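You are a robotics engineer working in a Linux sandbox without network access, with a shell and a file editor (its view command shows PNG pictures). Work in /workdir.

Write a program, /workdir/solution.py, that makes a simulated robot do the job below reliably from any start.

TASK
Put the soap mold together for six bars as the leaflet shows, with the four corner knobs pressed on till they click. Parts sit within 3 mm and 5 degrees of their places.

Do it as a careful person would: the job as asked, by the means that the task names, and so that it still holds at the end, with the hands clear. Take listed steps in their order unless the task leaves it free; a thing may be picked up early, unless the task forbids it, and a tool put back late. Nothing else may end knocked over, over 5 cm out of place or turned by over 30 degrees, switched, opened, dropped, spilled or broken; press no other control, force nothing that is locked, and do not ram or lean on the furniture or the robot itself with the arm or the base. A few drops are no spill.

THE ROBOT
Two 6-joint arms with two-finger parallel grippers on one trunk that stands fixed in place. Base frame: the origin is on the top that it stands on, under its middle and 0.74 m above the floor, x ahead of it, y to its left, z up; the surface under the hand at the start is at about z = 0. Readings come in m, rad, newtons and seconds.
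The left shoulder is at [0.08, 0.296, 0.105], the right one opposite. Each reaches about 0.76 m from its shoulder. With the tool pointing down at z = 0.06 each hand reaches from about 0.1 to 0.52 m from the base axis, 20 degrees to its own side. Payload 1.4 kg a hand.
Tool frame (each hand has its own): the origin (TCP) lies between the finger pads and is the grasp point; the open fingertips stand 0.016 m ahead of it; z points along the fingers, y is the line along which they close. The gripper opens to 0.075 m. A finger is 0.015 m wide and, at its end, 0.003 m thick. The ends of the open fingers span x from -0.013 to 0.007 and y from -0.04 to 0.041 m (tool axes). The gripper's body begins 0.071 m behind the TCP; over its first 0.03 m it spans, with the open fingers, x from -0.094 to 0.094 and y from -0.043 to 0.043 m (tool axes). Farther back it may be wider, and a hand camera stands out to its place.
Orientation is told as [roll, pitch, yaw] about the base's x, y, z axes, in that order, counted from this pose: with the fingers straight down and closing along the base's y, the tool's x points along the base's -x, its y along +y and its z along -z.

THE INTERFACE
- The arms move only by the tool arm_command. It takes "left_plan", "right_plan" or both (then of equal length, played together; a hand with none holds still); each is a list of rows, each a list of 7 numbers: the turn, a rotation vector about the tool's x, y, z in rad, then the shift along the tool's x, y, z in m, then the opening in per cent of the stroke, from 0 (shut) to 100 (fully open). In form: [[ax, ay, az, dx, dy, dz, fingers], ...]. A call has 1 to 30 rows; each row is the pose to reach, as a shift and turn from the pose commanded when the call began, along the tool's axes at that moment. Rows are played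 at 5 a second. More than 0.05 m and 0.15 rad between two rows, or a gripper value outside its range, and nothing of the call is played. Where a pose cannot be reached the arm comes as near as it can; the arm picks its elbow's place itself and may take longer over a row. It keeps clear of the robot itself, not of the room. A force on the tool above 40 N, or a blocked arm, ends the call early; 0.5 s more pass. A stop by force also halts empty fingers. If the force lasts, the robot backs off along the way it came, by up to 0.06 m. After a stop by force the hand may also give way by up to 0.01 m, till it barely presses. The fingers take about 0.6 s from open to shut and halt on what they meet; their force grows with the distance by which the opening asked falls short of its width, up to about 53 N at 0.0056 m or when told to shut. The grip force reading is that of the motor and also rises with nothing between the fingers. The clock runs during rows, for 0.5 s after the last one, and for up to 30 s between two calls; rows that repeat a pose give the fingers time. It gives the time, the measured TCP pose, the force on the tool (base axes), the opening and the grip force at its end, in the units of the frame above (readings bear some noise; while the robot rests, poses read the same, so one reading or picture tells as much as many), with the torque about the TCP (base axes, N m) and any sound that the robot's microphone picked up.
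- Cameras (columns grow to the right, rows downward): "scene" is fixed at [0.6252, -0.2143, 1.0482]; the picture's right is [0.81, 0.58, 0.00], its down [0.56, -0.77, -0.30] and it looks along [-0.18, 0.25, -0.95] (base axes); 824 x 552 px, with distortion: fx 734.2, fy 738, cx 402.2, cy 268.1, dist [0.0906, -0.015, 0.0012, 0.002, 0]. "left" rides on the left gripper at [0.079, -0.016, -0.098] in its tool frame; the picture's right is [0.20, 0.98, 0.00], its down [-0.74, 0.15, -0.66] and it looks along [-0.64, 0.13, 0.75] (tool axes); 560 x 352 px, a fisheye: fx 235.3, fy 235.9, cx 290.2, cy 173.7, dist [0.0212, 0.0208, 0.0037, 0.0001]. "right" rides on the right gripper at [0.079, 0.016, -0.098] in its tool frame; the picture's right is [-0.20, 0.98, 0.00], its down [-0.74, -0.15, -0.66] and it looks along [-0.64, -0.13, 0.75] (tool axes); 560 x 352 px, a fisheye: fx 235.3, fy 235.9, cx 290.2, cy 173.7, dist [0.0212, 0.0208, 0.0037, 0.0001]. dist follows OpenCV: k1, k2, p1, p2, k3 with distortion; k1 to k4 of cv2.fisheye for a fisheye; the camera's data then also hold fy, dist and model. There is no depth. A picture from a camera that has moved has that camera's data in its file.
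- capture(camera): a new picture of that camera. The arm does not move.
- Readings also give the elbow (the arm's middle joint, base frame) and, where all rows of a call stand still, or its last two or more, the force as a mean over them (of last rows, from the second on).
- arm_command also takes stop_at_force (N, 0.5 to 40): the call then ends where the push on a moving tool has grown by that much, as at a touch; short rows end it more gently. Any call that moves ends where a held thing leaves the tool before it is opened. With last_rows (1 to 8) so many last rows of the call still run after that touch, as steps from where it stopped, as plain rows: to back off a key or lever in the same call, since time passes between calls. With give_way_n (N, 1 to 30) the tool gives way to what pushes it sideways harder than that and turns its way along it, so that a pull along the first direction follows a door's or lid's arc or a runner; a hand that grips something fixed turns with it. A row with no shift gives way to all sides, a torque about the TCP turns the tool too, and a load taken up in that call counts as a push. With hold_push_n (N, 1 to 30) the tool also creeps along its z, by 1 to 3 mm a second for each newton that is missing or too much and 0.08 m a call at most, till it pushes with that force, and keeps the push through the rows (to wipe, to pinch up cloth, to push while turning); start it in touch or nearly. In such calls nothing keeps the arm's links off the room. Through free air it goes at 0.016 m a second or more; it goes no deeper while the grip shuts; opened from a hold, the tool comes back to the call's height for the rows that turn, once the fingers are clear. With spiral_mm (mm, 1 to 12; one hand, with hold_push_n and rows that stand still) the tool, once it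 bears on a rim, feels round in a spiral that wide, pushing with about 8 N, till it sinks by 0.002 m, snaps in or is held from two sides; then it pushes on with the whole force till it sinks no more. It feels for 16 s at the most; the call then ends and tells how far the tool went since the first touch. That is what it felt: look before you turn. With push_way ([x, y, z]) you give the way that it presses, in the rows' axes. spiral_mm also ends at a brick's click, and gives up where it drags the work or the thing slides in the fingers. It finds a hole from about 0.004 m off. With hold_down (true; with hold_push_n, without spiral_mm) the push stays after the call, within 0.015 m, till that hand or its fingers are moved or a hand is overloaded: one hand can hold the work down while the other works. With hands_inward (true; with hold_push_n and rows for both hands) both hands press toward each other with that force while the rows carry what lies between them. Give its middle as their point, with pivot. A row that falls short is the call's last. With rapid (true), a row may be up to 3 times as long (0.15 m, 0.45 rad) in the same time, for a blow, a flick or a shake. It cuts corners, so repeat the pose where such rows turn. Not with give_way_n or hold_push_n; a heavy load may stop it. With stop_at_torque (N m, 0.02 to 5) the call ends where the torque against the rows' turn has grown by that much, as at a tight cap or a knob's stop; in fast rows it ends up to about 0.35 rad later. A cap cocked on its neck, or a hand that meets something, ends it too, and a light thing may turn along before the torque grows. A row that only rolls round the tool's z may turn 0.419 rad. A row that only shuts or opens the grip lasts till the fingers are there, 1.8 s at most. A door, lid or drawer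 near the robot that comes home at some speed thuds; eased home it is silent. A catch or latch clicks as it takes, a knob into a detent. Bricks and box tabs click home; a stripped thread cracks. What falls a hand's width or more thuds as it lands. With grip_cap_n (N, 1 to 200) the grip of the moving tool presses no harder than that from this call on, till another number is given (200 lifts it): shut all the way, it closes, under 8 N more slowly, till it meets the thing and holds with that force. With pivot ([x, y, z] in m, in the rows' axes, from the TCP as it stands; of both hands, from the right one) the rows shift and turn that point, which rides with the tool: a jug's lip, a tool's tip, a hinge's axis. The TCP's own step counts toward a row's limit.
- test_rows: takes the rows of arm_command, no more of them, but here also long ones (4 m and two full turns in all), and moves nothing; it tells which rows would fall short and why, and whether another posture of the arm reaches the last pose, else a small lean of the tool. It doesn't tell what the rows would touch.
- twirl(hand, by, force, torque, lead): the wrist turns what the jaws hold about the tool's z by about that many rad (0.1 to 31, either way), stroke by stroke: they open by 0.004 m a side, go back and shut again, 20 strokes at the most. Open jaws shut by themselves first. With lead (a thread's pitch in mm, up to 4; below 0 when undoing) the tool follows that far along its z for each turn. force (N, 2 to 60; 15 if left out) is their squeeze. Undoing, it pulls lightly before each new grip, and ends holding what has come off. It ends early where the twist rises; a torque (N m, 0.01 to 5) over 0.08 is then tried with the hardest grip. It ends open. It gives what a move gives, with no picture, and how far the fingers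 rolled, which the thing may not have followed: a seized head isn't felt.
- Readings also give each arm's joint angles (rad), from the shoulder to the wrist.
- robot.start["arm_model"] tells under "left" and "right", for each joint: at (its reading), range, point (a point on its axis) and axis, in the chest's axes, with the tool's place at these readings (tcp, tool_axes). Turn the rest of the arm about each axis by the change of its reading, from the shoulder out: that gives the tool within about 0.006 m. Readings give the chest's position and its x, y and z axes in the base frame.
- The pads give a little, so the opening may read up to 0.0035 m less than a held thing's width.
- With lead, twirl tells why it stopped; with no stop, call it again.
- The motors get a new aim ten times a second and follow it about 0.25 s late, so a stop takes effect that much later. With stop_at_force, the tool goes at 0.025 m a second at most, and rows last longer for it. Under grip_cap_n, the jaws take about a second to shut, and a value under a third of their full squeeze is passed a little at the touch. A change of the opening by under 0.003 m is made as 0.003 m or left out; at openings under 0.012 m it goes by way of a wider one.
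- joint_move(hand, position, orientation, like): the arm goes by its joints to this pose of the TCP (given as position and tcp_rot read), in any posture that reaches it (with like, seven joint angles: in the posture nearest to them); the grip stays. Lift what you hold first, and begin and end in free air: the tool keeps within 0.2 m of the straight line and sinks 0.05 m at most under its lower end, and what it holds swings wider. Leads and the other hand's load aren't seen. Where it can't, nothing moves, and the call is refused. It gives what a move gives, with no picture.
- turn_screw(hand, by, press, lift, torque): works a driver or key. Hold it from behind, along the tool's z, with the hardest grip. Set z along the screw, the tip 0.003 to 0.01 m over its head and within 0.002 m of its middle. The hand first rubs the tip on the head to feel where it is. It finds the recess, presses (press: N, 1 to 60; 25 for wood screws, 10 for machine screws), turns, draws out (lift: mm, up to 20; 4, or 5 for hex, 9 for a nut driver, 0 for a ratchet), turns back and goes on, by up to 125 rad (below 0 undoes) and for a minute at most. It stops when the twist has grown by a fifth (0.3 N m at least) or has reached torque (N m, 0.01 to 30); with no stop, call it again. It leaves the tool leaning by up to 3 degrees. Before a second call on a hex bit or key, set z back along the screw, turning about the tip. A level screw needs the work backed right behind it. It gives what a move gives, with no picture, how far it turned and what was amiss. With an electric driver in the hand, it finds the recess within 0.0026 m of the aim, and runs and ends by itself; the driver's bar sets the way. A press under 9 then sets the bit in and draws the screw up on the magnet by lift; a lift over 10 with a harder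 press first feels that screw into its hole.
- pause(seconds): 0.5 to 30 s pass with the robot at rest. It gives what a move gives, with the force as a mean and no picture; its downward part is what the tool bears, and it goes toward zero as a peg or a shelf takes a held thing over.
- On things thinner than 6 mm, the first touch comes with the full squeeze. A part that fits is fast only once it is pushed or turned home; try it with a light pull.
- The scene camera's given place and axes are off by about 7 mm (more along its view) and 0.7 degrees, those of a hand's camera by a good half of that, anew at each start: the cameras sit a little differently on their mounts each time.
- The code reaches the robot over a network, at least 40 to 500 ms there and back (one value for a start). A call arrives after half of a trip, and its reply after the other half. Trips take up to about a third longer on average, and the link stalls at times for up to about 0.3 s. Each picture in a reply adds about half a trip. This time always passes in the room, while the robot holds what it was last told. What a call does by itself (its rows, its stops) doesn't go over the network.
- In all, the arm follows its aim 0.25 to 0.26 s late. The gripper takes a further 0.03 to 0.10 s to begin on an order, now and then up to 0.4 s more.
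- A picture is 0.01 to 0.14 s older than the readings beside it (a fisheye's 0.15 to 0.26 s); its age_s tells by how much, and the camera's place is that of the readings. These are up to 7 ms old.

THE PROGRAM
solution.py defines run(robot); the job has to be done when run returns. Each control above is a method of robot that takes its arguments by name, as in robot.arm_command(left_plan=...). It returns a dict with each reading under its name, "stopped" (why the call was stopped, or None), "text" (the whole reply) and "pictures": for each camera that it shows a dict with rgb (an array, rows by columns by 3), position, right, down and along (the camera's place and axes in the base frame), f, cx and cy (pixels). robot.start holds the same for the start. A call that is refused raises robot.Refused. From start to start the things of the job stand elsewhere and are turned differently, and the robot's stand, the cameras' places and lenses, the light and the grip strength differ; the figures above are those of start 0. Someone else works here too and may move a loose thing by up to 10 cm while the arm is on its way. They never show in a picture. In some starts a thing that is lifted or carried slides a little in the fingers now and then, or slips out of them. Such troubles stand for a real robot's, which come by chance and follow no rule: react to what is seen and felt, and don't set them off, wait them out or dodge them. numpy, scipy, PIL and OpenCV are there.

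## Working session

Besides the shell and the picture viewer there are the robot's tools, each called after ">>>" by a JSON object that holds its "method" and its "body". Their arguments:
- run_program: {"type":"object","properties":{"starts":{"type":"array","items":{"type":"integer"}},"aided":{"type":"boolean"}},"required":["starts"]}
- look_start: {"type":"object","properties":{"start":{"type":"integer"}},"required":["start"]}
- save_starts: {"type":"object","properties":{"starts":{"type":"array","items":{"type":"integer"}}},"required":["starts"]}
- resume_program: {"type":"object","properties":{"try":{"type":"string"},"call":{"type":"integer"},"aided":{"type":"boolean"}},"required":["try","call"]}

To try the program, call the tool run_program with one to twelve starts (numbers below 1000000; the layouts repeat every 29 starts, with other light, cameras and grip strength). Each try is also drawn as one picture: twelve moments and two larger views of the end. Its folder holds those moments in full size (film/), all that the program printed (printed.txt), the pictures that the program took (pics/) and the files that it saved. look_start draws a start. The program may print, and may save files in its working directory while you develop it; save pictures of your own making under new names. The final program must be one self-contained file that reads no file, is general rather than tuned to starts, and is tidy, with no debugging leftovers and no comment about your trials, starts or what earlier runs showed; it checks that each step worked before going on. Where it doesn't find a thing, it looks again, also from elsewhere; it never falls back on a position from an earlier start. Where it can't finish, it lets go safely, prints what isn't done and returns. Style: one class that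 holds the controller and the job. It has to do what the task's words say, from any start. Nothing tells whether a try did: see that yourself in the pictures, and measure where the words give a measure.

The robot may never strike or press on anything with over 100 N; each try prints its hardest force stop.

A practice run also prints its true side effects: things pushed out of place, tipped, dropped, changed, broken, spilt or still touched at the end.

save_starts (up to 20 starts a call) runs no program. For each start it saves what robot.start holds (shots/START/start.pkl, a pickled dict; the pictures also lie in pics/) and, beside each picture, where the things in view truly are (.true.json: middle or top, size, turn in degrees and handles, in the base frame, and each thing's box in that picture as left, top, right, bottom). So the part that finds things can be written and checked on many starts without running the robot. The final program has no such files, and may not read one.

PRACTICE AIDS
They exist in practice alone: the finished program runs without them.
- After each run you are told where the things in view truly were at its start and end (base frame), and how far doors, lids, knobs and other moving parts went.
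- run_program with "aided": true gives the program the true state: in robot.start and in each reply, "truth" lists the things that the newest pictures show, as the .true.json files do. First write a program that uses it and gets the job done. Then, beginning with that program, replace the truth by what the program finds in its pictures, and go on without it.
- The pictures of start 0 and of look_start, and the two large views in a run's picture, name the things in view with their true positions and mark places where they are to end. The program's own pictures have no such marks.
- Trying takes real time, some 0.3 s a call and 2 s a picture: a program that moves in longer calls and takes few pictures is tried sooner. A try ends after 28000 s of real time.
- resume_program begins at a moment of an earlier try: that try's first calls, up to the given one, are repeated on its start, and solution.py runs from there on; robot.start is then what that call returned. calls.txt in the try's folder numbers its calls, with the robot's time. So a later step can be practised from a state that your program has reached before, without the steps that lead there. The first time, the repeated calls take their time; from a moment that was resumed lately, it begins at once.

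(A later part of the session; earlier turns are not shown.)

```bash
cd /workdir; cat src/b_see.py
```

```text
# ---------------------------------------------------------------- the robot and its job

OPEN = 0.075
CELL = 0.005
FLAT = (0.05, 0.05)


class MoldAssembler:
    """Sees, moves and does the job. Frames are named: the hands, their cameras and the things."""

    def __init__(self, robot):
        self.robot, self.reading = robot, robot.start
        self.random = np.random.default_rng(0)
        self.state, self.cov, self.frames = np.zeros(0), np.zeros((0, 0)), {}
        self.joints, self.offsets, self.plays, self.seen_from = {}, {}, {}, {}
        self.command, self.opening, self.widths, self.trim, self.homes, self.adrift = {}, {}, {}, {}, {}, set()
        self.barred, self.tried, self.spotted_from, self.heard = {hand: [] for hand in SIDE}, [], None, ''
        self.board_home = self.unchecked = self.orderly = None
        self.tows = self.pushes = self.setbacks = self.misses = 0
        shots = robot.start['pictures']
        self.add('scene', None, camera_pose(shots['scene']), SCENE_ERROR)
        for hand in SIDE:
            self.joints[hand] = self.seen_from[hand] = joints_for(hand, self.read_pose(hand))
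            self.offsets[hand], self.plays[hand] = self.allot(JOINT_ERROR), self.allot(PLAY)
            self.add(hand, None, EYE, TOOL_PLAY)
            self.add(hand + ' camera', hand, inv(self.read_pose(hand)) @ camera_pose(shots[hand]),
                     spread(0.4, (2.5, 2.5, 4)))

    # ------------------------------------------------------------ what is known

    def allot(self, sigmas):
        """Adds unknowns to the filter and returns where they are."""
        start = len(self.state)
        self.state = np.r_[self.state, 0 * sigmas]
        self.cov = np.pad(self.cov, (0, len(sigmas)))
        self.cov[start:, start:] = np.diag(sigmas ** 2)
        return slice(start, len(self.state))

    def add(self, name, parent, pose, sigmas, shape=None):
        """Puts a frame at a pose in its parent, forgetting where it was."""
        if name not in self.frames:
            self.frames[name] = Data(slot=self.allot(sigmas), shape=shape)
        frame = self.frames[name]
        frame.parent, frame.rest, frame.shape = parent, pose, shape or frame.shape
        self.state[frame.slot] = self.cov[frame.slot] = self.cov[:, frame.slot] = 0
        self.doubt(name, sigmas)

    def doubt(self, name, sigmas, axes=EYE):
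        """Makes a frame's pose less sure: about its own axes, and along them or some others that are given in it."""
        slot, root = self.frames[name].slot, np.diag(sigmas)
        root[3:] = axes[:3, :3] @ root[3:]
        self.cov[slot, slot] += root @ root.T

    def fade(self, slot, sigmas, keep):
        """Lets an error that comes and goes be forgotten in part."""
        self.state[slot] *= keep
        self.cov[slot] *= keep
        self.cov[:, slot] *= keep
        self.cov[slot, slot] += np.diag(sigmas ** 2) * (1 - keep ** 2)

    def unlearn(self):
        """Forgets how the scene camera and the arms err, in case a false match has gone into that."""
        self.fade(self.frames['scene'].slot, SCENE_ERROR, 0)
        for hand in SIDE:
            self.fade(self.offsets[hand], JOINT_ERROR, 0)
        for name in set(SHAPES) & set(self.things()):
            self.add(name, None, level(self.pose(name)), VAGUE[name])

    def bias(self, hand):
        return self.state[self.offsets[hand]] + self.state[self.plays[hand]]

    def pose(self, name, within=None):
        return self.locate(name)[0] if within is None else inv(self.locate(within)[0]) @ self.locate(name)[0]

    def locate(self, name):
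        """A frame's true pose, and the twist about the origin that each unknown gives it."""
        if name is None:
            return EYE, np.zeros((6, len(self.state)))
        frame = self.frames[name]
        pose, twists = self.locate(frame.parent)
        if name in SIDE:
            links = arm_frames(name, self.joints[name] + self.bias(name))
            pose, axes = links[6], links[range(6), :3, AXES]
            screws = np.c_[axes, np.cross(links[:6, :3, 3], axes)]
            twists[:, self.offsets[name]] = twists[:, self.plays[name]] = screws.T
        pose = pose @ frame.rest @ from_vector(self.state[frame.slot])
        own = twists[:, frame.slot]
        own[:3, :3] = own[3:, 3:] = pose[:3, :3]
        own[3:, :3] = np.cross(pose[:3, 3], pose[:3, :3].T).T
        return pose, twists

    def things(self):
        return [name for name, frame in self.frames.items() if frame.shape and len(frame.shape.boxes)]

    def on(self, parent):
        return [name for name in self.things() if self.frames[name].parent == parent]

    def read_pose(self, hand):
        pose = shift(*self.reading[hand + '_position'])
        pose[:3, :3] = Rotation.from_euler('xyz', self.reading[hand + '_tcp_rot']).as_matrix()
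        return pose @ DOWN

    def gap(self, hand):
        return self.reading[hand + '_finger_gap']

    # ------------------------------------------------------------ matching pictures

    def snap(self, camera):
        if camera in SIDE:
            keep = np.exp(-0.03 - norm(self.joints[camera] - self.seen_from[camera]) / 0.5)
            self.fade(self.plays[camera], PLAY, keep)
            self.fade(self.frames[camera].slot, TOOL_PLAY, keep)
            self.seen_from[camera] = self.joints[camera]
        shot = self.robot.capture(camera=camera)['pictures'][camera]
        return develop(camera + ' camera' if camera in SIDE else camera, shot)

    def concealed(self, camera, points, owner=None):
        """Which points the things or the arms hide from a camera."""
        eye = self.pose(camera)[None, :3, 3]
        covers = [(name, self.frames[name].shape.boxes, 0.2 * MM) for name in self.things()
                  if name != owner or self.frames[name].shape.kind == 'solid']
        balls = [(np.linspace(start, end, 12), np.full(12, radius)) for start, end, radius in BODY[:1]]
        for hand in SIDE:
            joints = self.joints[hand] + self.bias(hand)
            middles, radii = arm_balls(hand, joints, self.gap(hand))
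            balls.append((carry(arm_frames(hand, joints)[1], mesh([0], [0], [0, 0.065])), [0.05, 0.04]))
            if self.frames[camera].parent == hand:
                covers.append((hand, gripper_boxes(self.gap(hand) + 2 * MM), -1.5 * MM))
                middles, radii = middles[-6:], radii[-6:]
            balls.append((middles, radii))
        gone = eclipsed(points, eye, *map(np.concatenate, zip(*balls)))
        for name, boxes, skin in covers:
            back = inv(self.pose(name))
            gone[~gone] = hidden(carry(back, points[~gone]), carry(back, eye)[0], boxes, skin)
        return gone

    def outline(self, picture, name):
        """Edge points of a thing that should show in the picture, some pixels apart, with their steps."""
        shape, view = self.frames[name].shape, self.pose(name, picture.camera)
        points, steps = knob_outline(inv(view)[:3, 3]) if shape is KNOB else (shape.points, shape.steps)
        pixels = project(picture, carry(view, points))
        pitch = norm(project(picture, carry(view, points + steps)) - pixels, axis=1)
        spacing = 1.5 if shape is KNOB else 4
        keep = in_view(picture, pixels) & (np.arange(len(points)) * 0.618034 % 1 < pitch / spacing)
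        if len(shape.boxes):
            keep[keep] = ~self.concealed(picture.camera, carry(self.pose(name), points[keep]), name)
        return points[keep], steps[keep]

    def imaged(self, picture, name, points, steps):
        """Where edge points fall in the picture, their normals there, and how the unknowns move them in space."""
        (pose, twists), (camera, camera_twists) = self.locate(name), self.locate(picture.camera)
        view = inv(camera) @ pose
        seen = carry(view, points)
        pixels = project(picture, seen)
        normals = (project(picture, carry(view, points + 0.1 * steps)) - pixels)[:, ::-1] * [-1, 1]
        twists = twists - camera_twists
        turns = camera[:3, :3].T @ twists[:3]
        moves = camera[:3, :3].T @ (twists[3:] + np.cross(twists[:3].T, camera[:3, 3]).T)
        return Data(seen=seen, pixels=pixels, normals=normals / (norm(normals, axis=1)[:, None] + 1e-12),
                    twists=np.r_[turns, moves])

    def guesses(self, picture, names):
        """States that lay the outlines near edges, evolved from all that the present doubt allows."""
        values, vectors = np.linalg.eigh(self.cov)
        root = vectors * np.sqrt(np.maximum(values, 0))
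        seen, normals, motion = [], [], []
        for name in names:
            points, steps = self.outline(picture, name)
            some = self.random.permutation(len(points))[:max(60, 360 // len(names))]
            edge = self.imaged(picture, name, points[some], steps[some])
            twists = (edge.twists @ root).T
            seen.append(edge.seen)
            normals.append(edge.normals)
            motion.append(np.cross(twists[:, None, :3], edge.seen) + twists[:, None, 3:])
        seen, normals, motion = np.concatenate(seen), np.concatenate(normals), np.concatenate(motion, 1)
        if len(seen) < 20:
            return []
        swing = (motion / norm(seen, axis=1)[:, None]).reshape(len(root), -1) * picture.lens['f'] / np.sqrt(len(seen))
        squares, basis = np.linalg.eigh(swing @ swing.T)
        if squares.max() < 1.5 ** 2:
            return []
        basis, sizes = basis[:, squares > 0.25], np.sqrt(squares[squares > 0.25])
        motion = np.float32(basis.T @ motion.reshape(len(root), -1))
        crowd = 1.3 * self.random.standard_normal((1500, len(sizes)))
        for grade in np.round(np.linspace(np.clip(np.log(sizes.max() / 3.75) / np.log(1.5), 0, 4), 0, 3)):
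            for _ in range(4):
                pixels = project(picture, np.float32(seen) + (np.float32(crowd) @ motion).reshape(len(crowd), -1, 3))
                merit = 120 * edge_odds(picture, 1.5 ** (grade + 1), pixels, normals).mean(1) - (crowd ** 2).sum(1) / 2
                best = crowd[np.argsort(-merit)[:90]]
                a, b, c = best[self.random.integers(len(best), size=(3, 400))]
                crowd = np.r_[best, a + 0.5 * (b - c)]
        distinct = []
        for one in best:
            if all(norm((one - other) * sizes) > 3 for other in distinct):
                distinct.append(one)
        return [self.state + root @ basis @ one for one in distinct[:3]]

    def refine(self, picture, names, start):
        """Pulls the outlines onto the picture's edges from a state. Leaves the filter as it was."""
        prior, self.state = self.state, start
        unit = np.eye(len(prior))
        for turn, reach in enumerate((4, 3, 3, 2, 2, 2)):
            if turn in (0, 3):
                outlines = {name: self.outline(picture, name) for name in names}
            fit = Data(information={}, quality={}, counts={}, score=0)
            pull = 0 * prior
            for name, (points, steps) in outlines.items():
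                fit.counts[name], fit.quality[name] = len(points), 0
                if len(points) < 8:
                    continue
                edge = self.imaged(picture, name, points, steps)
                miss, clear = nearest_edges(picture, edge.pixels, edge.normals, reach)
                slopes = np.stack([((project(picture, edge.seen + step) - edge.pixels) * edge.normals).sum(1) / 1e-5
                                   for step in 1e-5 * np.eye(3)], 1)
                slopes = np.c_[np.cross(edge.seen, slopes), slopes]
                weighted = slopes.T * clear / (1 + (miss / (0.35 * reach)) ** 2) / (0.5 * reach) ** 2
                fit.information[name] = edge.twists.T @ (weighted @ slopes) @ edge.twists
                pull += edge.twists.T @ (weighted @ miss)
                hits = np.sqrt(clear) * np.exp(-miss ** 2 / 1.6)
                fit.quality[name] = hits.mean()
                fit.score += 0.5 * (hits - 0.35).sum()
            information = sum(fit.information.values(), 0 * unit)
            gain = np.linalg.solve(information @ self.cov + unit, pull + information @ (self.state - prior))
            self.state = prior + self.cov @ gain
        fit.state, self.state = self.state, prior
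        fit.score -= gain @ self.cov @ gain / 2
        return fit

    def match(self, picture, names):
        starts = [self.state] + self.guesses(picture, names)
        return max((self.refine(picture, names, start) for start in starts), key=lambda fit: fit.score)

    def fitted(self, name, fit):
        """The pose that a fit gives to a thing which has no parent."""
        return self.frames[name].rest @ from_vector(fit.state[self.frames[name].slot])

    def learn(self, picture, names, fit=None):
        """Matches things in a picture, learns from those that fit and returns their names."""
        fit = fit or self.match(picture, names)
        good = [name for name in names if fit.quality[name] > GOOD_FIT]
        if good and any(name not in good for name in fit.information):
            fit = self.refine(picture, good, fit.state)
        if good:
            information = sum(fit.information.values(), 0 * self.cov)
            cov = np.linalg.solve(self.cov @ information + np.eye(len(self.state)), self.cov)
            self.state, self.cov = fit.state, (cov + cov.T) / 2
        return good

    # ------------------------------------------------------------ searching the table

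    def overhead(self, picture, cell=CELL):
        """Returns the table's grid and a function that lays a colour cue, as seen at some height, onto it."""
        grid = np.stack(np.meshgrid(np.arange(-0.1, 1.1, cell), np.arange(-0.5, 0.8, cell), indexing='ij'), -1)
        view = inv(self.pose(picture.camera))

        def lay(image, height):
            pixels = project(picture, carry(view, np.dstack([grid, np.full(grid.shape[:2], height)])))
            return sample(image, pixels), in_view(picture, pixels)

        colours, seen = lay(picture.smooth, 0)
        middle = seen & (abs(grid - [0.45, 0]) < [0.35, 0.3]).all(2)
        colours = colours[middle] if middle.sum() > 100 else picture.smooth.reshape(-1, 3)
        tint = colours[:, 0] / (colours[:, 2] + 1)
        cues = colour_cues(picture.smooth, np.median(colours[tint <= np.percentile(tint, 60)], 0) + 1)
        return grid, lambda cue, height: np.multiply(*lay(np.float32(cues[cue]), height))

    def candidates(self, picture, name, near=None):
        """The likeliest poses of a flat-standing thing, by its colours."""
        grid, lay = self.overhead(picture)
        layers = {key: lay(*key) for key in {patch[:2] for patch in PATTERNS[name]}}
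        span = np.arange(-50, 51) * CELL
        best, best_yaw = np.full(grid.shape[:2], -9.), np.zeros(grid.shape[:2])
        for yaw in np.arange(0, 180 if name == 'base' else 360, 5) * DEG:
            u = np.add.outer(span * np.cos(yaw), span * np.sin(yaw))
            v = np.add.outer(-span * np.sin(yaw), span * np.cos(yaw))
            kernels = dict.fromkeys(layers, 0)
            for cue, height, x, y, half_x, half_y, weight in PATTERNS[name]:
                patch = (abs(u - x) < half_x) & (abs(v - y) < half_y)
                kernels[cue, height] += weight * patch / patch.sum()
            votes = sum(cv2.filter2D(layers[key], -1, np.float32(kernels[key]), borderType=cv2.BORDER_CONSTANT)
                        for key in layers)
            if name == 'leaflet':  # it stands along a wall, and its print shows from the front only
                votes -= 2 * abs(wrap(yaw, np.pi / 2))
                towards = self.pose(picture.camera)[:2, 3] - grid
                votes[towards @ [np.sin(yaw), -np.cos(yaw)] < 0.5 * norm(towards, axis=2)] = -9
            best, best_yaw = np.maximum(best, votes), np.where(votes > best, yaw, best_yaw)
        if near is not None:
            best[norm(grid - near, axis=2) > 0.2] = -9
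        poses = []
        for _ in range(9 if name == 'leaflet' else 3):
            cell = np.unravel_index(best.argmax(), best.shape)
            poses.append(planar(*grid[cell], best_yaw[cell]))
            best[norm(grid - grid[cell], axis=2) < 0.03] = -9
        return poses

    def find(self, picture, name):
        """Searches a picture for the base, a board or the leaflet. Tells whether it is there."""
        before = self.pose(name) if name in self.things() else None
        poses, loose = self.candidates(picture, name, None if before is None else before[:2, 3]), VAGUE[name]
        if before is None:
            self.add(name, None, EYE, loose, SHAPES[name])
            for index, (kind, stand) in enumerate(STANDS.get(name, ())):
                self.add(f'{kind} {index}', name, stand, IN_CLIPS, PLATES[kind])
        elif name != 'leaflet':
            period = np.pi if name == 'base' else np.pi / 2
            poses = [planar(*pose[:2, 3], yaw_of(before) + wrap(yaw_of(pose) - yaw_of(before), period))
                     for pose in poses]
        if before is None and name in STANDS:
            poses = [pose @ spin(Z, turn) for pose in poses for turn in (0, np.pi)]
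        names, trials = self.family(name), []
        for pose in poses + ([] if before is None else [before]):
            self.add(name, None, pose, loose)
            fit = self.match(picture, names)
            trials.append((fit.score, level(self.fitted(name, fit))))
        self.add(name, None, max(trials, key=lambda trial: trial[0])[1], loose)
        fit = self.match(picture, names)
        if fit.quality[name] > SURE_FIT:
            return bool(self.learn(picture, names, fit))
        if before is None:
            for part in names:
                self.frames[part].shape = None
        else:
            self.add(name, None, before, loose)
        return False

    def dark_spots(self, picture):
        """Where a picture shows spots of a knob's size that are darker than all around, the likeliest first."""
        cell, height = 2 * MM, 0.016
        grid, lay = self.overhead(picture, cell)
        dark, votes = lay('dark', height), 0
        for angle in np.arange(16) * np.pi / 8:
            steps = np.outer([6 * MM, 10 * MM, 13 * MM, 22 * MM], [np.cos(angle), np.sin(angle)]) / cell
            *inside, outside = (np.roll(dark, step, (0, 1)) for step in np.int32(steps.round()))
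            contrast = (np.max(inside, 0) + np.mean(inside, 0)) / 2 - outside
            votes = votes + np.interp(contrast, (-0.2, 0, 0.3, 0.8), (-0.45, 0, 0.7, 1)) / 16
        votes = cv2.blur(votes, (3, 3)) - cv2.blur(lay('green', height) + lay('wood', height) ** 4 / 2, (9, 9))
        peaks = (votes == cv2.dilate(votes, np.ones((15, 15)))) & (votes > 0.45)
        places = np.c_[grid[peaks], np.full(peaks.sum(), height)]
        strayed = distance_to(SHAPES['short board'].boxes[:1], carry(inv(self.pose('short board')), places))
        merits = votes[peaks] - 0.7 * np.clip(strayed - 0.03, 0, 0.5)
        rays, tries = self.pose(picture.camera)[:3, 3] - places, self.tries_at(places)
        outside = np.min([distance_to_rod(places, start, end) - radius for start, end, radius in BODY], 0) > -3 * MM
        likely = ((merits > 0.45) & (tries <= self.setbacks) & (rays[:, Z] > 0.45 * norm(rays, axis=1)) & outside
                  & (self.room_at(places) > 0) & ~self.concealed(picture.camera, places))
        return places[likely][np.argsort((0.1 * tries - merits)[likely])]

    def tries_at(self, places):
        """How often the hands have gone for a knob at some places in vain."""
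        return (norm(places[..., None, :2] - np.reshape(self.tried, (-1, 2)), axis=-1) < 0.02).sum(-1)

    def spot_knobs(self, picture):
        """Notes, roughly, where the loose knobs are."""
        names = [name for name in KNOBS if name not in self.frames or self.frames[name].parent is None]
        for name in self.waiting('knob'):
            if name in names:
                self.frames[name].shape = None
        places = []
        for place in self.dark_spots(picture):
            if all(norm((place - other)[:2]) > 0.02 for other in places):
                places.append(place)
        for name, place in zip(names, places):
            self.add(name, None, shift(*place), spread(0, 4), KNOB)
        self.spotted_from = self.pose(picture.camera)[:3, 3]

    def knob_rests(self, place, eye):
        """How a knob that an eye spotted at a place may lie: flat, on its side or leaning on a board's edge."""
        rests = []
        board = min((self.pose(name) for name in STANDS), key=lambda pose: norm(pose[:3, 3] - place))
        local = carry(inv(board), place[None])[0, :2]
        beyond = abs(local) - SHAPES['short board'].boxes[0, 1, :2]
        for floor, possible in ((0, beyond.max() > 0), (BOARD_TOP, beyond.max() < 0.012)):
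            if possible:
                rests += [(floor, 0, 0, (0.3, 0.3))] + [(floor, yaw, 88 * DEG, (8, 2)) for yaw in HEADINGS[:12:2]]
        for axis in (X, Y):
            if -0.008 < beyond[axis] < 0.025 and beyond.max() < 0.025:
                outward = yaw_of(board) + axis * np.pi / 2 + np.pi * (local[axis] < 0)
                rests.append((0, outward, 32 * DEG, (4, 5)))
        for floor, yaw, tilt, doubt in rests:
            middle = eye + (place - eye) * (floor + knob_height(tilt) - eye[Z]) / (place - eye)[Z]
            yield shift(*middle) @ spin(Z, yaw) @ spin(Y, tilt), spread(doubt + (0,), 0)

    def hole_shows(self, picture, name):
        """Whether the face of a knob that is turned to the camera has the hole in its middle."""
        view = self.pose(name, picture.camera)
        radii, angles = np.meshgrid(np.r_[1:4.1:0.5, 7:12] * MM, HEADINGS)
        face = np.sign(inv(view)[Z, 3]) * KNOB_HALF
        points = np.dstack([radii * np.cos(angles), radii * np.sin(angles), 0 * radii + face])
        light = sample(picture.smooth, project(picture, carry(view, points))).mean(2)
        log('     face', round(np.percentile(light[:, :7], 5) / np.median(light[:, 7:]), 2), np.median(light[:, 7:]), (inv(view)[:3, 3] / norm(view[:3, 3])).round(2))
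        return np.percentile(light[:, :7], 5) < 0.73 * np.median(light[:, 7:])

    def tell_faces(self, picture, name):
        """Turns a knob's frame over if the picture shows that its hole is on the other side. Tells whether it did."""
        eye = self.pose(picture.camera, name)[:3, 3]
        wrong = abs(eye[Z]) > 0.4 * norm(eye) and self.hole_shows(picture, name) != (eye[Z] < 0)
        if wrong:
            self.add(name, None, self.pose(name) @ spin(Y, np.pi), spread((3, 3, 0), 2))
        return wrong

    def looks_black(self, picture, name):
        """Whether the picture is dark within a knob's outline."""
        inside, light = mesh(*[(-7 * MM, 0, 7 * MM)] * 2, (-4 * MM, 0, 4 * MM)), picture.smooth.max(2)
        pixels = project(picture, carry(self.pose(name, picture.camera), inside))
        log('     black', round(np.percentile(sample(light, pixels[None]), 80) / np.percentile(light, 75), 2))
        return np.percentile(sample(light, pixels[None]), 80) < 0.6 * np.percentile(light, 75)

    def make_out(self, picture, name, place, eye):
        """Finds from a hand's picture how a knob lies that an eye spotted at a place. Tells whether there is one."""
        def suppose(pose, sigmas):
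            self.add(name, None, pose, sigmas, KNOB)
            self.doubt(name, spread(0, (doubt, doubt, 0.5)), inv(pose))

        trials, doubt = [], 4 if eye[Z] > SHELF else 12
        for rest in self.knob_rests(place, eye):
            suppose(*rest)
            trials.append((self.match(picture, [name]).score, rest))
        log('     rests', ' '.join(f'{np.arccos(rest[0][2, 2]) / DEG:.0f}/{rest[0][2, 3] / MM:.0f}:{score:.0f}' for score, rest in trials))
        score, rest = max(trials, key=lambda trial: trial[0])
        suppose(*rest)
        if score > 4 and self.learn(picture, [name]) and self.looks_black(picture, name):
            self.tell_faces(picture, name)
            return True
        self.frames[name].shape = None
        return False

    # ------------------------------------------------------------ searching for a plate that got away

    def lose(self, name):
        """Forgets all about a part but where it was last."""
        self.add(name, None, self.pose(name), spread(0, 0))
        self.frames[name].shape = self.unchecked = None

    def unexplained(self, picture, wanted=True):
        """A copy of a picture in which only edges count that belong to no known thing."""
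        free = np.ones(picture.size[::-1], np.uint8)
        hand = self.frames[picture.camera].parent
        for name in self.things() + [f'{hand} fingers'] * bool(hand):
            edge = self.imaged(picture, name, *self.outline(picture, name))
            dashes = edge.pixels[:, None] + edge.normals[:, None, ::-1] * [[4, -4], [-4, 4]]
            cv2.polylines(free, np.int32(dashes.round()), False, 0, 3)
        return Data(**{**vars(picture), 'wanted': (free > 0) & wanted, 'gaps': None, 'odds': {}})

    def strew(self, pose, reach, count):
        """Random poses in which a plate may have come to rest round a pose, most of them flat or upright."""
        wild, normal = self.random.random(count), self.random.standard_normal((5, count))
        yaw = yaw_of(pose) + self.random.choice([0, np.pi], count) + 2 * normal[0] * wild * self.random.random(count)
        roll = self.random.choice([-np.pi / 2, 0, np.pi / 2], count) + 0.5 * normal[1] * self.random.random(count)
        x, y = (pose @ MIDDLE)[:2, 3:] + reach * wild * normal[2:4]
        poses = planar(x, y, yaw) @ spin(Y, 0.15 * normal[4]) @ spin(X, roll) @ inv(MIDDLE)
        lowest = carry(poses, mesh([-0.05, 0.05], [0], [0, WIDTH]))[..., Z].min(1)
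        return shift(z=self.random.choice([3, 3, 12, 24, 40, 75], count) * MM - lowest) @ poses

    def hunt(self, shape, pictures, poses):
        """Varies many poses of a plate till they fit the pictures. Returns the fittest, the best first."""
        def merits(poses):
            lowest = carry(poses, mesh([-shape.half, shape.half], [0], [0, WIDTH]))[..., Z].min(1)
            return 10 * np.minimum(lowest + 3 * MM, 0) - lowest + sum(
                plate_support(picture, shape, inv(self.pose(picture.camera)) @ poses, blur * coarse)
                for picture, coarse in zip(pictures, (1, 1.5)))

        for blur, keep, rounds in ((5, 800, 6), (3.4, 250, 12), (2.2, 100, 14)):
            poses = poses[np.argsort(-piecewise(merits, poses))[:keep]]
            for _ in range(rounds):
                tries = np.repeat(poses, 7, 0)
                sizes = self.random.random((len(tries), 1)) * (self.random.random((len(tries), 7)) < 0.6)
                steps = self.random.normal(0, np.r_[spread((7, 3, 3), 1.8), 0.007] * blur * sizes)
                steps[::7] = 0
                tries = self.along_sight(tries, steps[:, 6]) @ MIDDLE @ from_vector(steps[:, :6]) @ inv(MIDDLE)
                poses = tries[7 * np.arange(keep) + piecewise(merits, tries).reshape(keep, 7).argmax(1)]
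        return poses[np.argsort(-merits(poses))]

    def along_sight(self, poses, shares):
        """Poses moved away from the scene camera by shares of their distance."""
        return shift(*shares * (poses[:, :3, 3] - self.pose('scene')[:3, 3]).T) @ poses

    def levelled(self, name, pose):
        """A plate's pose made quite flat or upright on what is under it, and how much that leaves in doubt."""
        roll = np.round(np.arctan2(pose[Z, Y], pose[Z, Z]) / (np.pi / 2)) * np.pi / 2
        flat, (x, y, _) = abs(np.sin(roll)) > 0.5, (pose @ MIDDLE)[:3, 3]
        floor = max(z for z in (0, BOARD_TOP, FLOOR) if z == 0 or self.room_at(np.array([[x, y, z - MM]]), [name]) < 0)
        height = floor + (PLATES[name[:-2]].thickness if flat else WIDTH) / 2
        return (planar(x, y, yaw_of(pose), height) @ spin(X, roll) @ inv(MIDDLE),
                spread((0.5, 3, 0.5), (5, 0.5, 5)) if flat else spread((0.5, 0.5, 3), (5, 5, 0.5)))

    def settle(self, picture, name, poses):
        """Puts a plate where it best fits a picture: at one of the poses, in its clips, or in or over a seat."""
        shape, (board, stand), distinct = PLATES[name[:-2]], clips_of(name), []
        for pose in poses:
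            points = carry(pose, shape.inside)
            room = self.room_at(points, [name]).min()
            if len(distinct) < 6 and room > -2.5 * MM and min(room, points[:, Z].min()) < 0.025 and all(
                    abs(carry(other @ HALF_TURNS, shape.inside) - points).max((1, 2)).min() > 0.012
                    for other in distinct):
                distinct.append(pose)
        rests = [(0, pose, spread(3, 3)) for pose in distinct] + [(5, self.pose(board) @ stand, SLIPPED)]
        rests += [(5, *self.levelled(name, pose)) for pose in distinct[:4]]
        for seat in self.free_seats(name[:-2]):
            seat = self.pose('base') @ seat
            rests += [(5, seat, spread(1, 1)), (0, seat @ shift(z=0.02), np.hypot(SLID, spread(2, 2)))]
        trials = []
        for favour, *rest in rests:
            self.add(name, None, *rest, shape)
            fit = self.match(picture, [name])
            trials.append((favour + fit.score - 0.1 * fit.counts[name] - 8 * (rest[0][Z, Z] < -0.7), rest))
        self.add(name, None, *max(trials, key=lambda trial: trial[0])[1])
        return self.match(picture, [name])
```

```bash
cd /workdir; cat src/c_move.py
```

```text
    def family(self, name):
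        return [part for part in [name] + self.on(name) if part in self.things() and part not in KNOBS]

    def in_sight(self, picture, groups):
        return [name for group in groups for name in self.family(group) if len(self.outline(picture, name)[0]) >= 25]

    def learn_around(self, picture, groups):
        names = self.in_sight(picture, groups)
        if names:
            self.learn(picture, names)

    def check_grip(self, picture, name):
        """Finds how a held part sits in the fingers: as it did, or after a small or a large slide."""
        cov, trials = self.cov, []
        order = [0, 2, 1, 3, 5, 4] if by_edges(self.pose(self.frames[name].parent, name)) else range(6)
        for sigmas, handicap in ((IN_HAND, 0), (SLIPPED, 5), (SLID, 7)):
            self.cov = cov.copy()
            self.doubt(name, sigmas[order])
            fit = self.match(picture, [name])
            trials.append((fit.score - handicap, self.cov, fit))
        if max(trial[0] for trial in trials) > trials[0][0]: log('     slip', [round(trial[0], 1) for trial in trials], (max(trials, key=lambda trial: trial[0])[2].state[self.frames[name].slot] / spread(1, 1)).round(1))
        _, self.cov, fit = max(trials, key=lambda trial: trial[0])
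        if not self.learn(picture, [name], fit):
            raise RuntimeError(f'the {name} is not in the fingers as expected')

    def look(self, hand, target, wide=False):
        """Takes a picture with a hand's camera and matches what the hand holds, a thing and its neighbours."""
        def named(groups):
            return list(dict.fromkeys([target] + self.in_sight(picture, groups)))

        picture, group = self.snap(hand), self.frames[target].parent or target
        for name in self.in_sight(picture, self.on(hand)):
            self.check_grip(picture, name)
        names = named([group, 'base', *STANDS] if wide else [group])
        for name in names:
            self.doubt(name, CREEP)
        fit = self.match(picture, names)
        if fit.quality[target] < GOOD_FIT:
            self.doubt(group, spread(FLAT + (4,), (12, 12, 0)))
            self.doubt(target, 2 * IN_CLIPS)
            self.fade(self.plays[hand], 2 * PLAY, 0.5)
            names = named([group, 'base', *STANDS])
            fit = self.match(picture, names)
        if fit.quality[target] < GOOD_FIT:
            self.misses += 1
            if self.misses % 3 == 0:
                self.unlearn()
            if target[:-2] in PLATES and group not in SIDE:
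                self.lose(target)
            raise RuntimeError(f'the {target} is not where it was expected')
        self.misses = 0
        self.learn(picture, names, fit)
        return picture

    def survey(self):
        """Parks both arms and finds the things again: in the scene picture, else from the hands."""
        for hand in SIDE:
            self.park(hand)
        picture, plates = self.snap('scene'), [name for name in self.frames if name[:-2] in PLATES]
        for name in set(plates) & set(self.on(None)):
            self.lose(name)
        for name in [name for name in SHAPES if not self.refind(picture, name)]:
            if not any(self.find(view, name) for view in self.lookouts()):
                raise RuntimeError(f'the {name} cannot be found')
        if all(self.frames[name].parent in SHAPES for name in plates):
            self.orderly = picture
        self.spot_knobs(picture)
        for name in [name for name in plates if not self.frames[name].shape]:
            self.find_plate(picture, name)

    def refind(self, picture, name):
        if name in self.things():
            self.doubt(name, spread(FLAT + (1,), (3, 3, 0)))
            for part in self.on(name) if name in STANDS else ():
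                self.doubt(part, spread((1.5, 0, 0.3), (4, 0.5, 0)))
            fit = self.match(picture, self.family(name))
            if fit.quality[name] > 0.65:
                return bool(self.learn(picture, self.family(name), fit))
        return self.find(picture, name)

    def views_of(self, place, distance, gap):
        """The hands and tool poses, with merits, that look at a place from a distance or else from farther."""
        headings, tilts = mesh(HEADINGS, np.arange(-35, 56, 5) * DEG).T
        tools, views = backed(pinching(place, headings, tilts), distance), []
        for hand in [hand for hand in SIDE if not self.on(hand)]:
            joints = joints_for(hand, tools)
            merits = np.minimum(self.ease(hand, tools), 8 * self.clearance(hand, joints, gap).clip(-1, 0.03))
            views += [(merit - 0.02 * abs(turn) - 0.05 * abs(tilt - 20 * DEG), hand, tool)
                      for merit, turn, tilt, tool in zip(merits, joints[:, 5], tilts, tools) if merit > 0]
        return views if views or distance > 0.15 else self.views_of(place, distance + 0.055, gap)

    def view(self, hand, tool, gap):
        """A picture from a tool pose, with the base and the boards in it matched."""
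        self.opening[hand] = 100 * gap / OPEN
        self.travel(hand, tool)
        picture = self.snap(hand)
        self.learn_around(picture, ['base', *STANDS])
        return picture

    def find_plate(self, scene, name):
        """Searches for a lost plate where the scene has changed, or else all round, then looks at it from close by."""
        shape, last = PLATES[name[:-2]], self.pose(name)
        news = self.unexplained(scene, self.setbacks in (2, 4, 6) or changed(scene, self.orderly))
        poses = self.hunt(shape, [news], self.strew(last, 0.08 + 0.02 * self.setbacks, 30000))
        likely = self.fitted(name, self.settle(scene, name, poses))
        self.add(name, None, last, spread(0, 0))
        self.frames[name].shape = None
        for _, hand, tool in self.ranked(self.views_of((likely @ MIDDLE)[:3, 3], 0.12, OPEN))[:1]:
            picture, poses = self.view(hand, tool, OPEN), np.repeat(poses, 30, 0)
            poses = self.along_sight(poses, self.random.normal(0, 0.025, len(poses)))
            poses = np.r_[poses, self.strew(likely, 0.04, 15000)]
            fit = self.settle(picture, name, [last, *self.hunt(shape, [news, self.unexplained(picture)], poses)])
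            log('   found', name, round(fit.quality[name], 2), fit.counts[name], (likely @ MIDDLE)[:3, 3], (self.pose(name) @ MIDDLE)[:3, 3], round(np.arccos(self.pose(name)[2, 2].clip(-1, 1)) / DEG))
            if fit.quality[name] > SURE_FIT and fit.counts[name] > 30:
                self.learn(picture, [name], fit)
                self.doubt(name, spread(1.5, 1.5))
                return self.assign(name)
        self.add(name, None, last, spread(0, 0))
        self.frames[name].shape = None
        raise RuntimeError(f'the {name} cannot be found')

    def assign(self, name):
        """Counts a plate that was found in its clips or home in a seat to its board or to the mold."""
        board, stand = clips_of(name)
        homes = [('base', seat, spread(2, (3, 3, 2.5))) for seat in self.free_seats(name[:-2])]
        for (host, home, limits), turn in product(homes + [(board, stand, spread((6, 2, 4), (20, 4, 3)))], HALF_TURNS):
            off = to_vector(inv(home) @ self.pose(name, host) @ turn)
            if (abs(off) < limits).all():
                return self.add(name, host, home @ shift(off[3] * (host == board)), IN_CLIPS)

    def lookouts(self):
        """Moves the free hands over the table, place by place. Gives the hand's picture and the scene camera's."""
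        posture, headings = (PEERING, (-70, -35, 0, 35)) if 'leaflet' in self.things() else (FOLDED, (-30, 0))
        for heading, hand, own in product(headings, SIDE, (True, False)):
            joints = np.r_[SIDE[hand] * heading * DEG, posture]
            if self.on(hand) or self.clearance(hand, joints, OPEN) < 0.01:
                continue
            self.opening[hand] = 100
            self.park(OTHER[hand])
            self.travel_to_joints(hand, joints + self.bias(hand))
            picture = self.snap(hand if own else 'scene')
            self.learn_around(picture, [name for name in SHAPES if own and name in self.things()])
            yield picture

    # ------------------------------------------------------------ keeping clear

    def ease(self, hand, poses):
        """How far an arm is from its limits, and from postures that it was not let into, at some true tool poses."""
        joints = joints_for(hand, poses) - self.bias(hand)
        return np.min([slack(joints)] + [2 * abs(joints - barred).max(-1) - 0.4 for barred in self.barred[hand]], 0)

    def room_at(self, points, ignore=()):
        """Distance from points to the nearest thing or foot of the robot, as far as it is under 10 cm."""
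        room = np.min([distance_to_rod(points, foot, foot + [0, 0, 0.05]) for foot in FEET], 0) - 0.055
        for name in self.things():
            if name not in ignore:
                boxes, local = self.frames[name].shape.boxes, carry(inv(self.pose(name)), points)
                gaps = distance_to(np.array([[boxes[:, 0].min(0), boxes[:, 1].max(0)]]), local)
                gaps[gaps < 0.1] = distance_to(boxes, local[gaps < 0.1])
                room = np.minimum(room, gaps)
        return room

    def room_left(self, points):
        """Distance from points to the table, the shelf over it and the walls behind the leaflet and to its right."""
        rooms = [points[..., Z], SHELF - points[..., Z]]
        if 'leaflet' in self.things():
            right, back, _, place = self.pose('leaflet')[:3].T
            rooms += [0.085 - (points - place) @ back.round(), CORNER @ abs(right.round()) - points @ right.round()]
        return np.min(rooms, 0)

    def leeway(self, hand, readings, gap, other=None):
        """How far an arm is from being stopped for the robot's body or the other arm, parked or at given readings."""
        middles, radii = arm_balls(hand, readings, gap)
        others, other_radii = arm_balls(OTHER[hand], self.homes[OTHER[hand]] if other is None else other,
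                                        self.gap(OTHER[hand]))
        margins = np.where(np.maximum.outer(radii, other_radii) > 0.03, 0.043, 0.012)
        room = (norm(middles[..., None, :] - others, axis=-1) - other_radii - margins).min(-1)
        for start, end, radius in BODY:
            room[..., :-2] = np.minimum(room, distance_to_rod(middles, start, end) - radius)[..., :-2]
        return (room - radii).min(-1)

    def clearance(self, hand, joints, gap=None, ignore=(), other=None):
        """How far an arm and its load are from everything else at each of some true joint angles."""
        gap = self.gap(hand) if gap is None else gap
        middles, radii = arm_balls(hand, joints, gap)
        tool = arm_frames(hand, joints)[..., 6, :, :]
        for name in set(self.on(hand)) - set(ignore):
            boxes = self.frames[name].shape.boxes
            (x0, y0, z0), (x1, y1, z1) = boxes[:, 0].min(0), boxes[:, 1].max(0)
            hull = np.array(list(product(np.linspace(x0, x1, 9), (y0, y1), (z0, z1))))
            middles = np.concatenate([middles, carry(tool @ self.pose(name, hand), hull)], -2)
            radii = np.r_[radii, np.zeros(len(hull))]
        room = np.minimum(self.room_at(middles, [*ignore, *self.on(hand)]), self.room_left(middles))
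        return np.minimum((room - radii).min(-1), self.leeway(hand, joints - self.bias(hand), gap, other))

    def route(self, hand, start, end):
        """A way through joint space that keeps clear: direct, over random via points, or over the best ones varied."""
        def dense(vias, step):
            corners = [start, *vias, end]
            legs = [np.linspace(a, b, int(abs((b - a) * [2, 2, 1.5, 1, 1, 1]).max() / step) + 2)
                    for a, b in zip(corners, corners[1:])]
            return np.concatenate([legs[0]] + [leg[1:] for leg in legs[1:]])

        def lacks(way, margins):
            """For each margin, how much room and slack the way lacks. Near its ends it needs less."""
            places = arm_frames(hand, way)[:, 6, :3, 3]
            near_ends = (at_ends - 2 * MM + 0.1 * norm(places[:, None] - places[[0, -1]], axis=2)).min(1)
            room = np.minimum.outer(margins, near_ends) - self.clearance(hand, way, other=other)
            return np.maximum(room, 0).sum(1) + 0.1 * np.maximum(least_slack - slack(way - self.bias(hand)), 0).sum()

        def lifted(joints, bold):
            pose = arm_frames(hand, joints)[6]
            inward = (root_of(hand) - pose[:3, 3]) * [1, 1, 0] * self.random.uniform(-0.3 * bold, 0.3)
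            pose = shift(*inward + [0, 0, self.random.uniform(0.01, 0.04 + 0.15 * bold)]) @ pose
            return joints_for(hand, pose) + np.eye(6)[0] * self.random.normal(0, 0.5 * bold)

        ends, other, best = np.array([start, end]), self.joints[OTHER[hand]], (np.inf, [])
        at_ends = self.clearance(hand, ends, other=other)
        least_slack = min(0.05, slack(ends - self.bias(hand)).min() - 0.01)
        for bold in np.linspace(0, 1, 1200):
            if bold < 0.1 or self.random.random() < 0.3:
                vias = [lifted(start, bold), lifted(end, bold)]
                vias.insert(1, np.mean(vias, 0) + bold * self.random.normal([0, -0.2, 0, 0, 0, 0], 0.4))
                vias = [via for via in vias if bold and self.random.random() < 0.6]
            else:
                vias = list(best[1])
                index = self.random.integers(len(vias) + 1)
                if len(vias) < 4 and (index == len(vias) or self.random.random() < 0.2):
                    vias.insert(index, np.average([start, *vias, end][index:index + 2], 0, self.random.random(2)))
                index = min(index, len(vias) - 1)
                vias[index] = vias[index] + self.random.normal(0, self.random.uniform(0.02, 0.25), 6)
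            margins = np.array([0.025 - 0.015 * bold, 0.025])
            lack = lacks(dense(vias, 0.24), margins) * 4
            if lack[0] == 0 or lack[1] < best[0]:
                lack = lacks(dense(vias, 0.06), margins)
            if lack[0] == 0:
                return dense(vias, 0.06)
            best = min(best, (lack[1], vias), key=lambda trial: trial[0])
        raise RuntimeError(f'the {hand} arm finds no clear way')

    # ------------------------------------------------------------ moving

    def note(self, reply):
        self.reading = reply
        self.heard += ' '.join(line for line in reply['text'].splitlines() if line.startswith('heard'))
        self.joints = {hand: joints_for(hand, self.read_pose(hand)) for hand in SIDE}

    def send(self, hand, poses, **options):
        """Commands tool poses, one a row, in the robot's own uncorrected terms."""
        for first in range(0, len(poses), 30):
            part = poses[first:first + 30]
            rows = np.c_[to_vector(inv(self.command[hand]) @ part), np.full(len(part), self.opening[hand])]
            self.note(self.robot.arm_command(**{hand + '_plan': rows.tolist()}, **options))
            self.command[hand] = part[-1]
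            stopped, refused = self.reading['stopped'], 'would meet' in self.reading['text']
            if stopped or refused or 'out of reach' in self.reading['text']:
                self.command[hand], self.trim[hand] = self.read_pose(hand), np.zeros(6)
                self.adrift.add(hand)
                if stopped or norm((self.command[hand] - part[-1])[:3, 3]) > 0.015:
                    self.barred[hand] += [joints_for(hand, poses[-1])] * refused
                    raise RuntimeError(f"the {hand} arm was stopped: {stopped or 'it cannot go there'}")

    def permitted(self, hand, goal):
        """Whether the robot would let a tool go straight to a true pose."""
        move = to_vector(inv(self.command[hand]) @ arm_frames(hand, self.aim(hand, goal))[6])
        return 'fall short' not in self.robot.test_rows(**{hand + '_plan': [[*move.tolist(), 0]]})['text']

    def synchronise(self, hand):
        """In free air, makes the commanded pose a known one, with the elbow well bent the usual way."""
        joints = self.joints[hand] + max(0.8 - self.joints[hand][2], 0) * np.array([0, -0.6, 1, -0.5, 0, 0])
        joints = np.clip(joints, LOWEST + 0.02, HIGHEST - 0.02)
        pose, (q1, q2, q3, q4, q5, q6), side = arm_frames(hand, joints)[6], joints.tolist(), -SIDE[hand]
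        self.note(self.robot.joint_move(
            hand=hand, position=pose[:3, 3].tolist(), like=[side * q1, q2, 0, q3, q4, side * q5 + np.pi / 2, side * q6],
            orientation=Rotation.from_matrix((pose @ DOWN)[:3, :3]).as_euler('xyz').tolist()))
        self.command[hand] = pose
        self.adrift.discard(hand)

    def aim(self, hand, poses):
        """The joint readings at which the tool truly has these poses."""
        return joints_for(hand, poses @ inv(from_vector(self.state[self.frames[hand].slot]))) - self.bias(hand)

    def follow(self, hand, joints, step=0.03, rest=1):
        """Commands a way of joint readings in rows of about the given length, then rests for some rows."""
        poses = np.r_[self.command[hand][None], arm_frames(hand, np.clip(joints, LOWEST, HIGHEST))[:, 6]]
        rows = []
        for start, end in zip(poses, poses[1:]):
            move = to_vector(inv(start) @ end)
            count = int(max(norm(move[:3]) / 4, norm(move[3:])) / step) + 1
            rows.extend(between(start, end, np.arange(1, count + 1) / count))
        self.send(hand, np.array(rows + rows[-1:] * rest))

    def travel_to_joints(self, hand, end):
        if hand in self.adrift:
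            self.synchronise(hand)
        way = self.route(hand, self.joints[hand] + self.bias(hand), end)
        self.trim[hand] = np.zeros(6)
        self.follow(hand, np.r_[way[2:-1:2], way[-1:]] - self.bias(hand), rest=2)

    def travel(self, hand, goal, alone=True):
        """Brings a tool to a true pose by a clear way, as a rule with the other arm parked."""
        if alone:
            self.park(OTHER[hand])
        end = self.aim(hand, goal) + self.bias(hand)
        if self.ease(hand, goal) < 0 or self.clearance(hand, end, self.opening[hand] * OPEN / 100) < -2 * MM:
            raise RuntimeError(f'the {hand} hand cannot reach its goal')
        self.travel_to_joints(hand, end)
        if norm((self.pose(hand) - goal)[:3, 3]) > 0.02:
            self.adrift.add(hand)
            raise RuntimeError(f'the {hand} hand has not arrived')

    def park(self, hand):
        if abs(self.joints[hand] - self.homes[hand]).max() > 0.1:
            self.travel_to_joints(hand, self.homes[hand] + self.bias(hand))

    def glide(self, hand, goal, step=0.008):
        """Moves a tool straight to a true pose."""
        self.follow(hand, self.aim(hand, goal[None]) + self.trim[hand], step)

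    def steer(self, hand, goal):
        """Glides to a true pose and learns what the joints' friction takes away. Returns the distance left."""
        self.glide(hand, goal)
        self.trim[hand] = np.clip(self.trim[hand] + 0.8 * (self.aim(hand, goal) - self.joints[hand]), -0.02, 0.02)
        return norm((self.pose(hand) - goal)[:3, 3])

    def relax(self, hand):
        """Commands the pose that the hand has, so that it stops pushing."""
        self.trim[hand] = np.zeros(6)
        self.follow(hand, self.joints[hand][None], 0.008)

    def rise(self, hand, height, step=0.012):
        """Moves a tool straight up, and back towards the shoulder as far as its reach demands."""
        pose = self.pose(hand)
        inward = (root_of(hand) - pose[:3, 3]) * [1, 1, 0]
        goals = shift(*(np.outer(np.linspace(0, 0.2, 21), inward) + [0, 0, height]).T) @ pose
        self.glide(hand, goals[np.argmax(self.ease(hand, goals) > min(0.05, self.ease(hand, pose)))], step)

    def set_gap(self, hand, gap):
        self.opening[hand] = 100 * gap / OPEN
        self.send(hand, np.tile(self.command[hand], (4, 1, 1)))

    def prepare(self):
        """Calibrates the hand cameras by the open fingers and folds both arms up, away from the table."""
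        for hand in SIDE:
            self.opening[hand], self.trim[hand] = 100, np.zeros(6)
            self.homes[hand] = np.r_[self.joints[hand][0], FOLDED]
            self.synchronise(hand)
            self.follow(hand, np.linspace(self.joints[hand], self.homes[hand], 10)[1:])
            self.add(hand + ' fingers', hand, EYE, spread(0, 0.1), finger_shape(hand))
            self.learn(self.snap(hand), [hand + ' fingers'])
        if self.find(self.snap('scene'), 'leaflet'):
            self.homes = {hand: self.out_of_view(hand) for hand in SIDE}
            self.unlearn()  # the leaflet's printed frame is too like its outline to calibrate a camera by

    def out_of_view(self, hand):
        """Where an arm is parked best: where it is or, if it hides less of the table there, turned outward."""
        def shadow(joints):
            return eclipsed(table, self.pose('scene')[:3, 3], *arm_balls(hand, joints, OPEN)).mean()

        table = mesh(np.arange(0.1, 0.9, 0.02), np.arange(-0.26, 0.66, 0.02), [0.12])
        table = table[self.room_left(table) > 0.1] * [1, 1, 0]
        homes = [np.r_[SIDE[hand] * turn * DEG, posture] for turn in (30, 60, 90) for posture in (FOLDED, PEERING)]
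        options = [(shadow(home) + 0.04, home) for home in homes if self.clearance(hand, home) > 0.04]
        return min(options + [(shadow(self.homes[hand]), self.homes[hand])], key=lambda option: option[0])[1]
```

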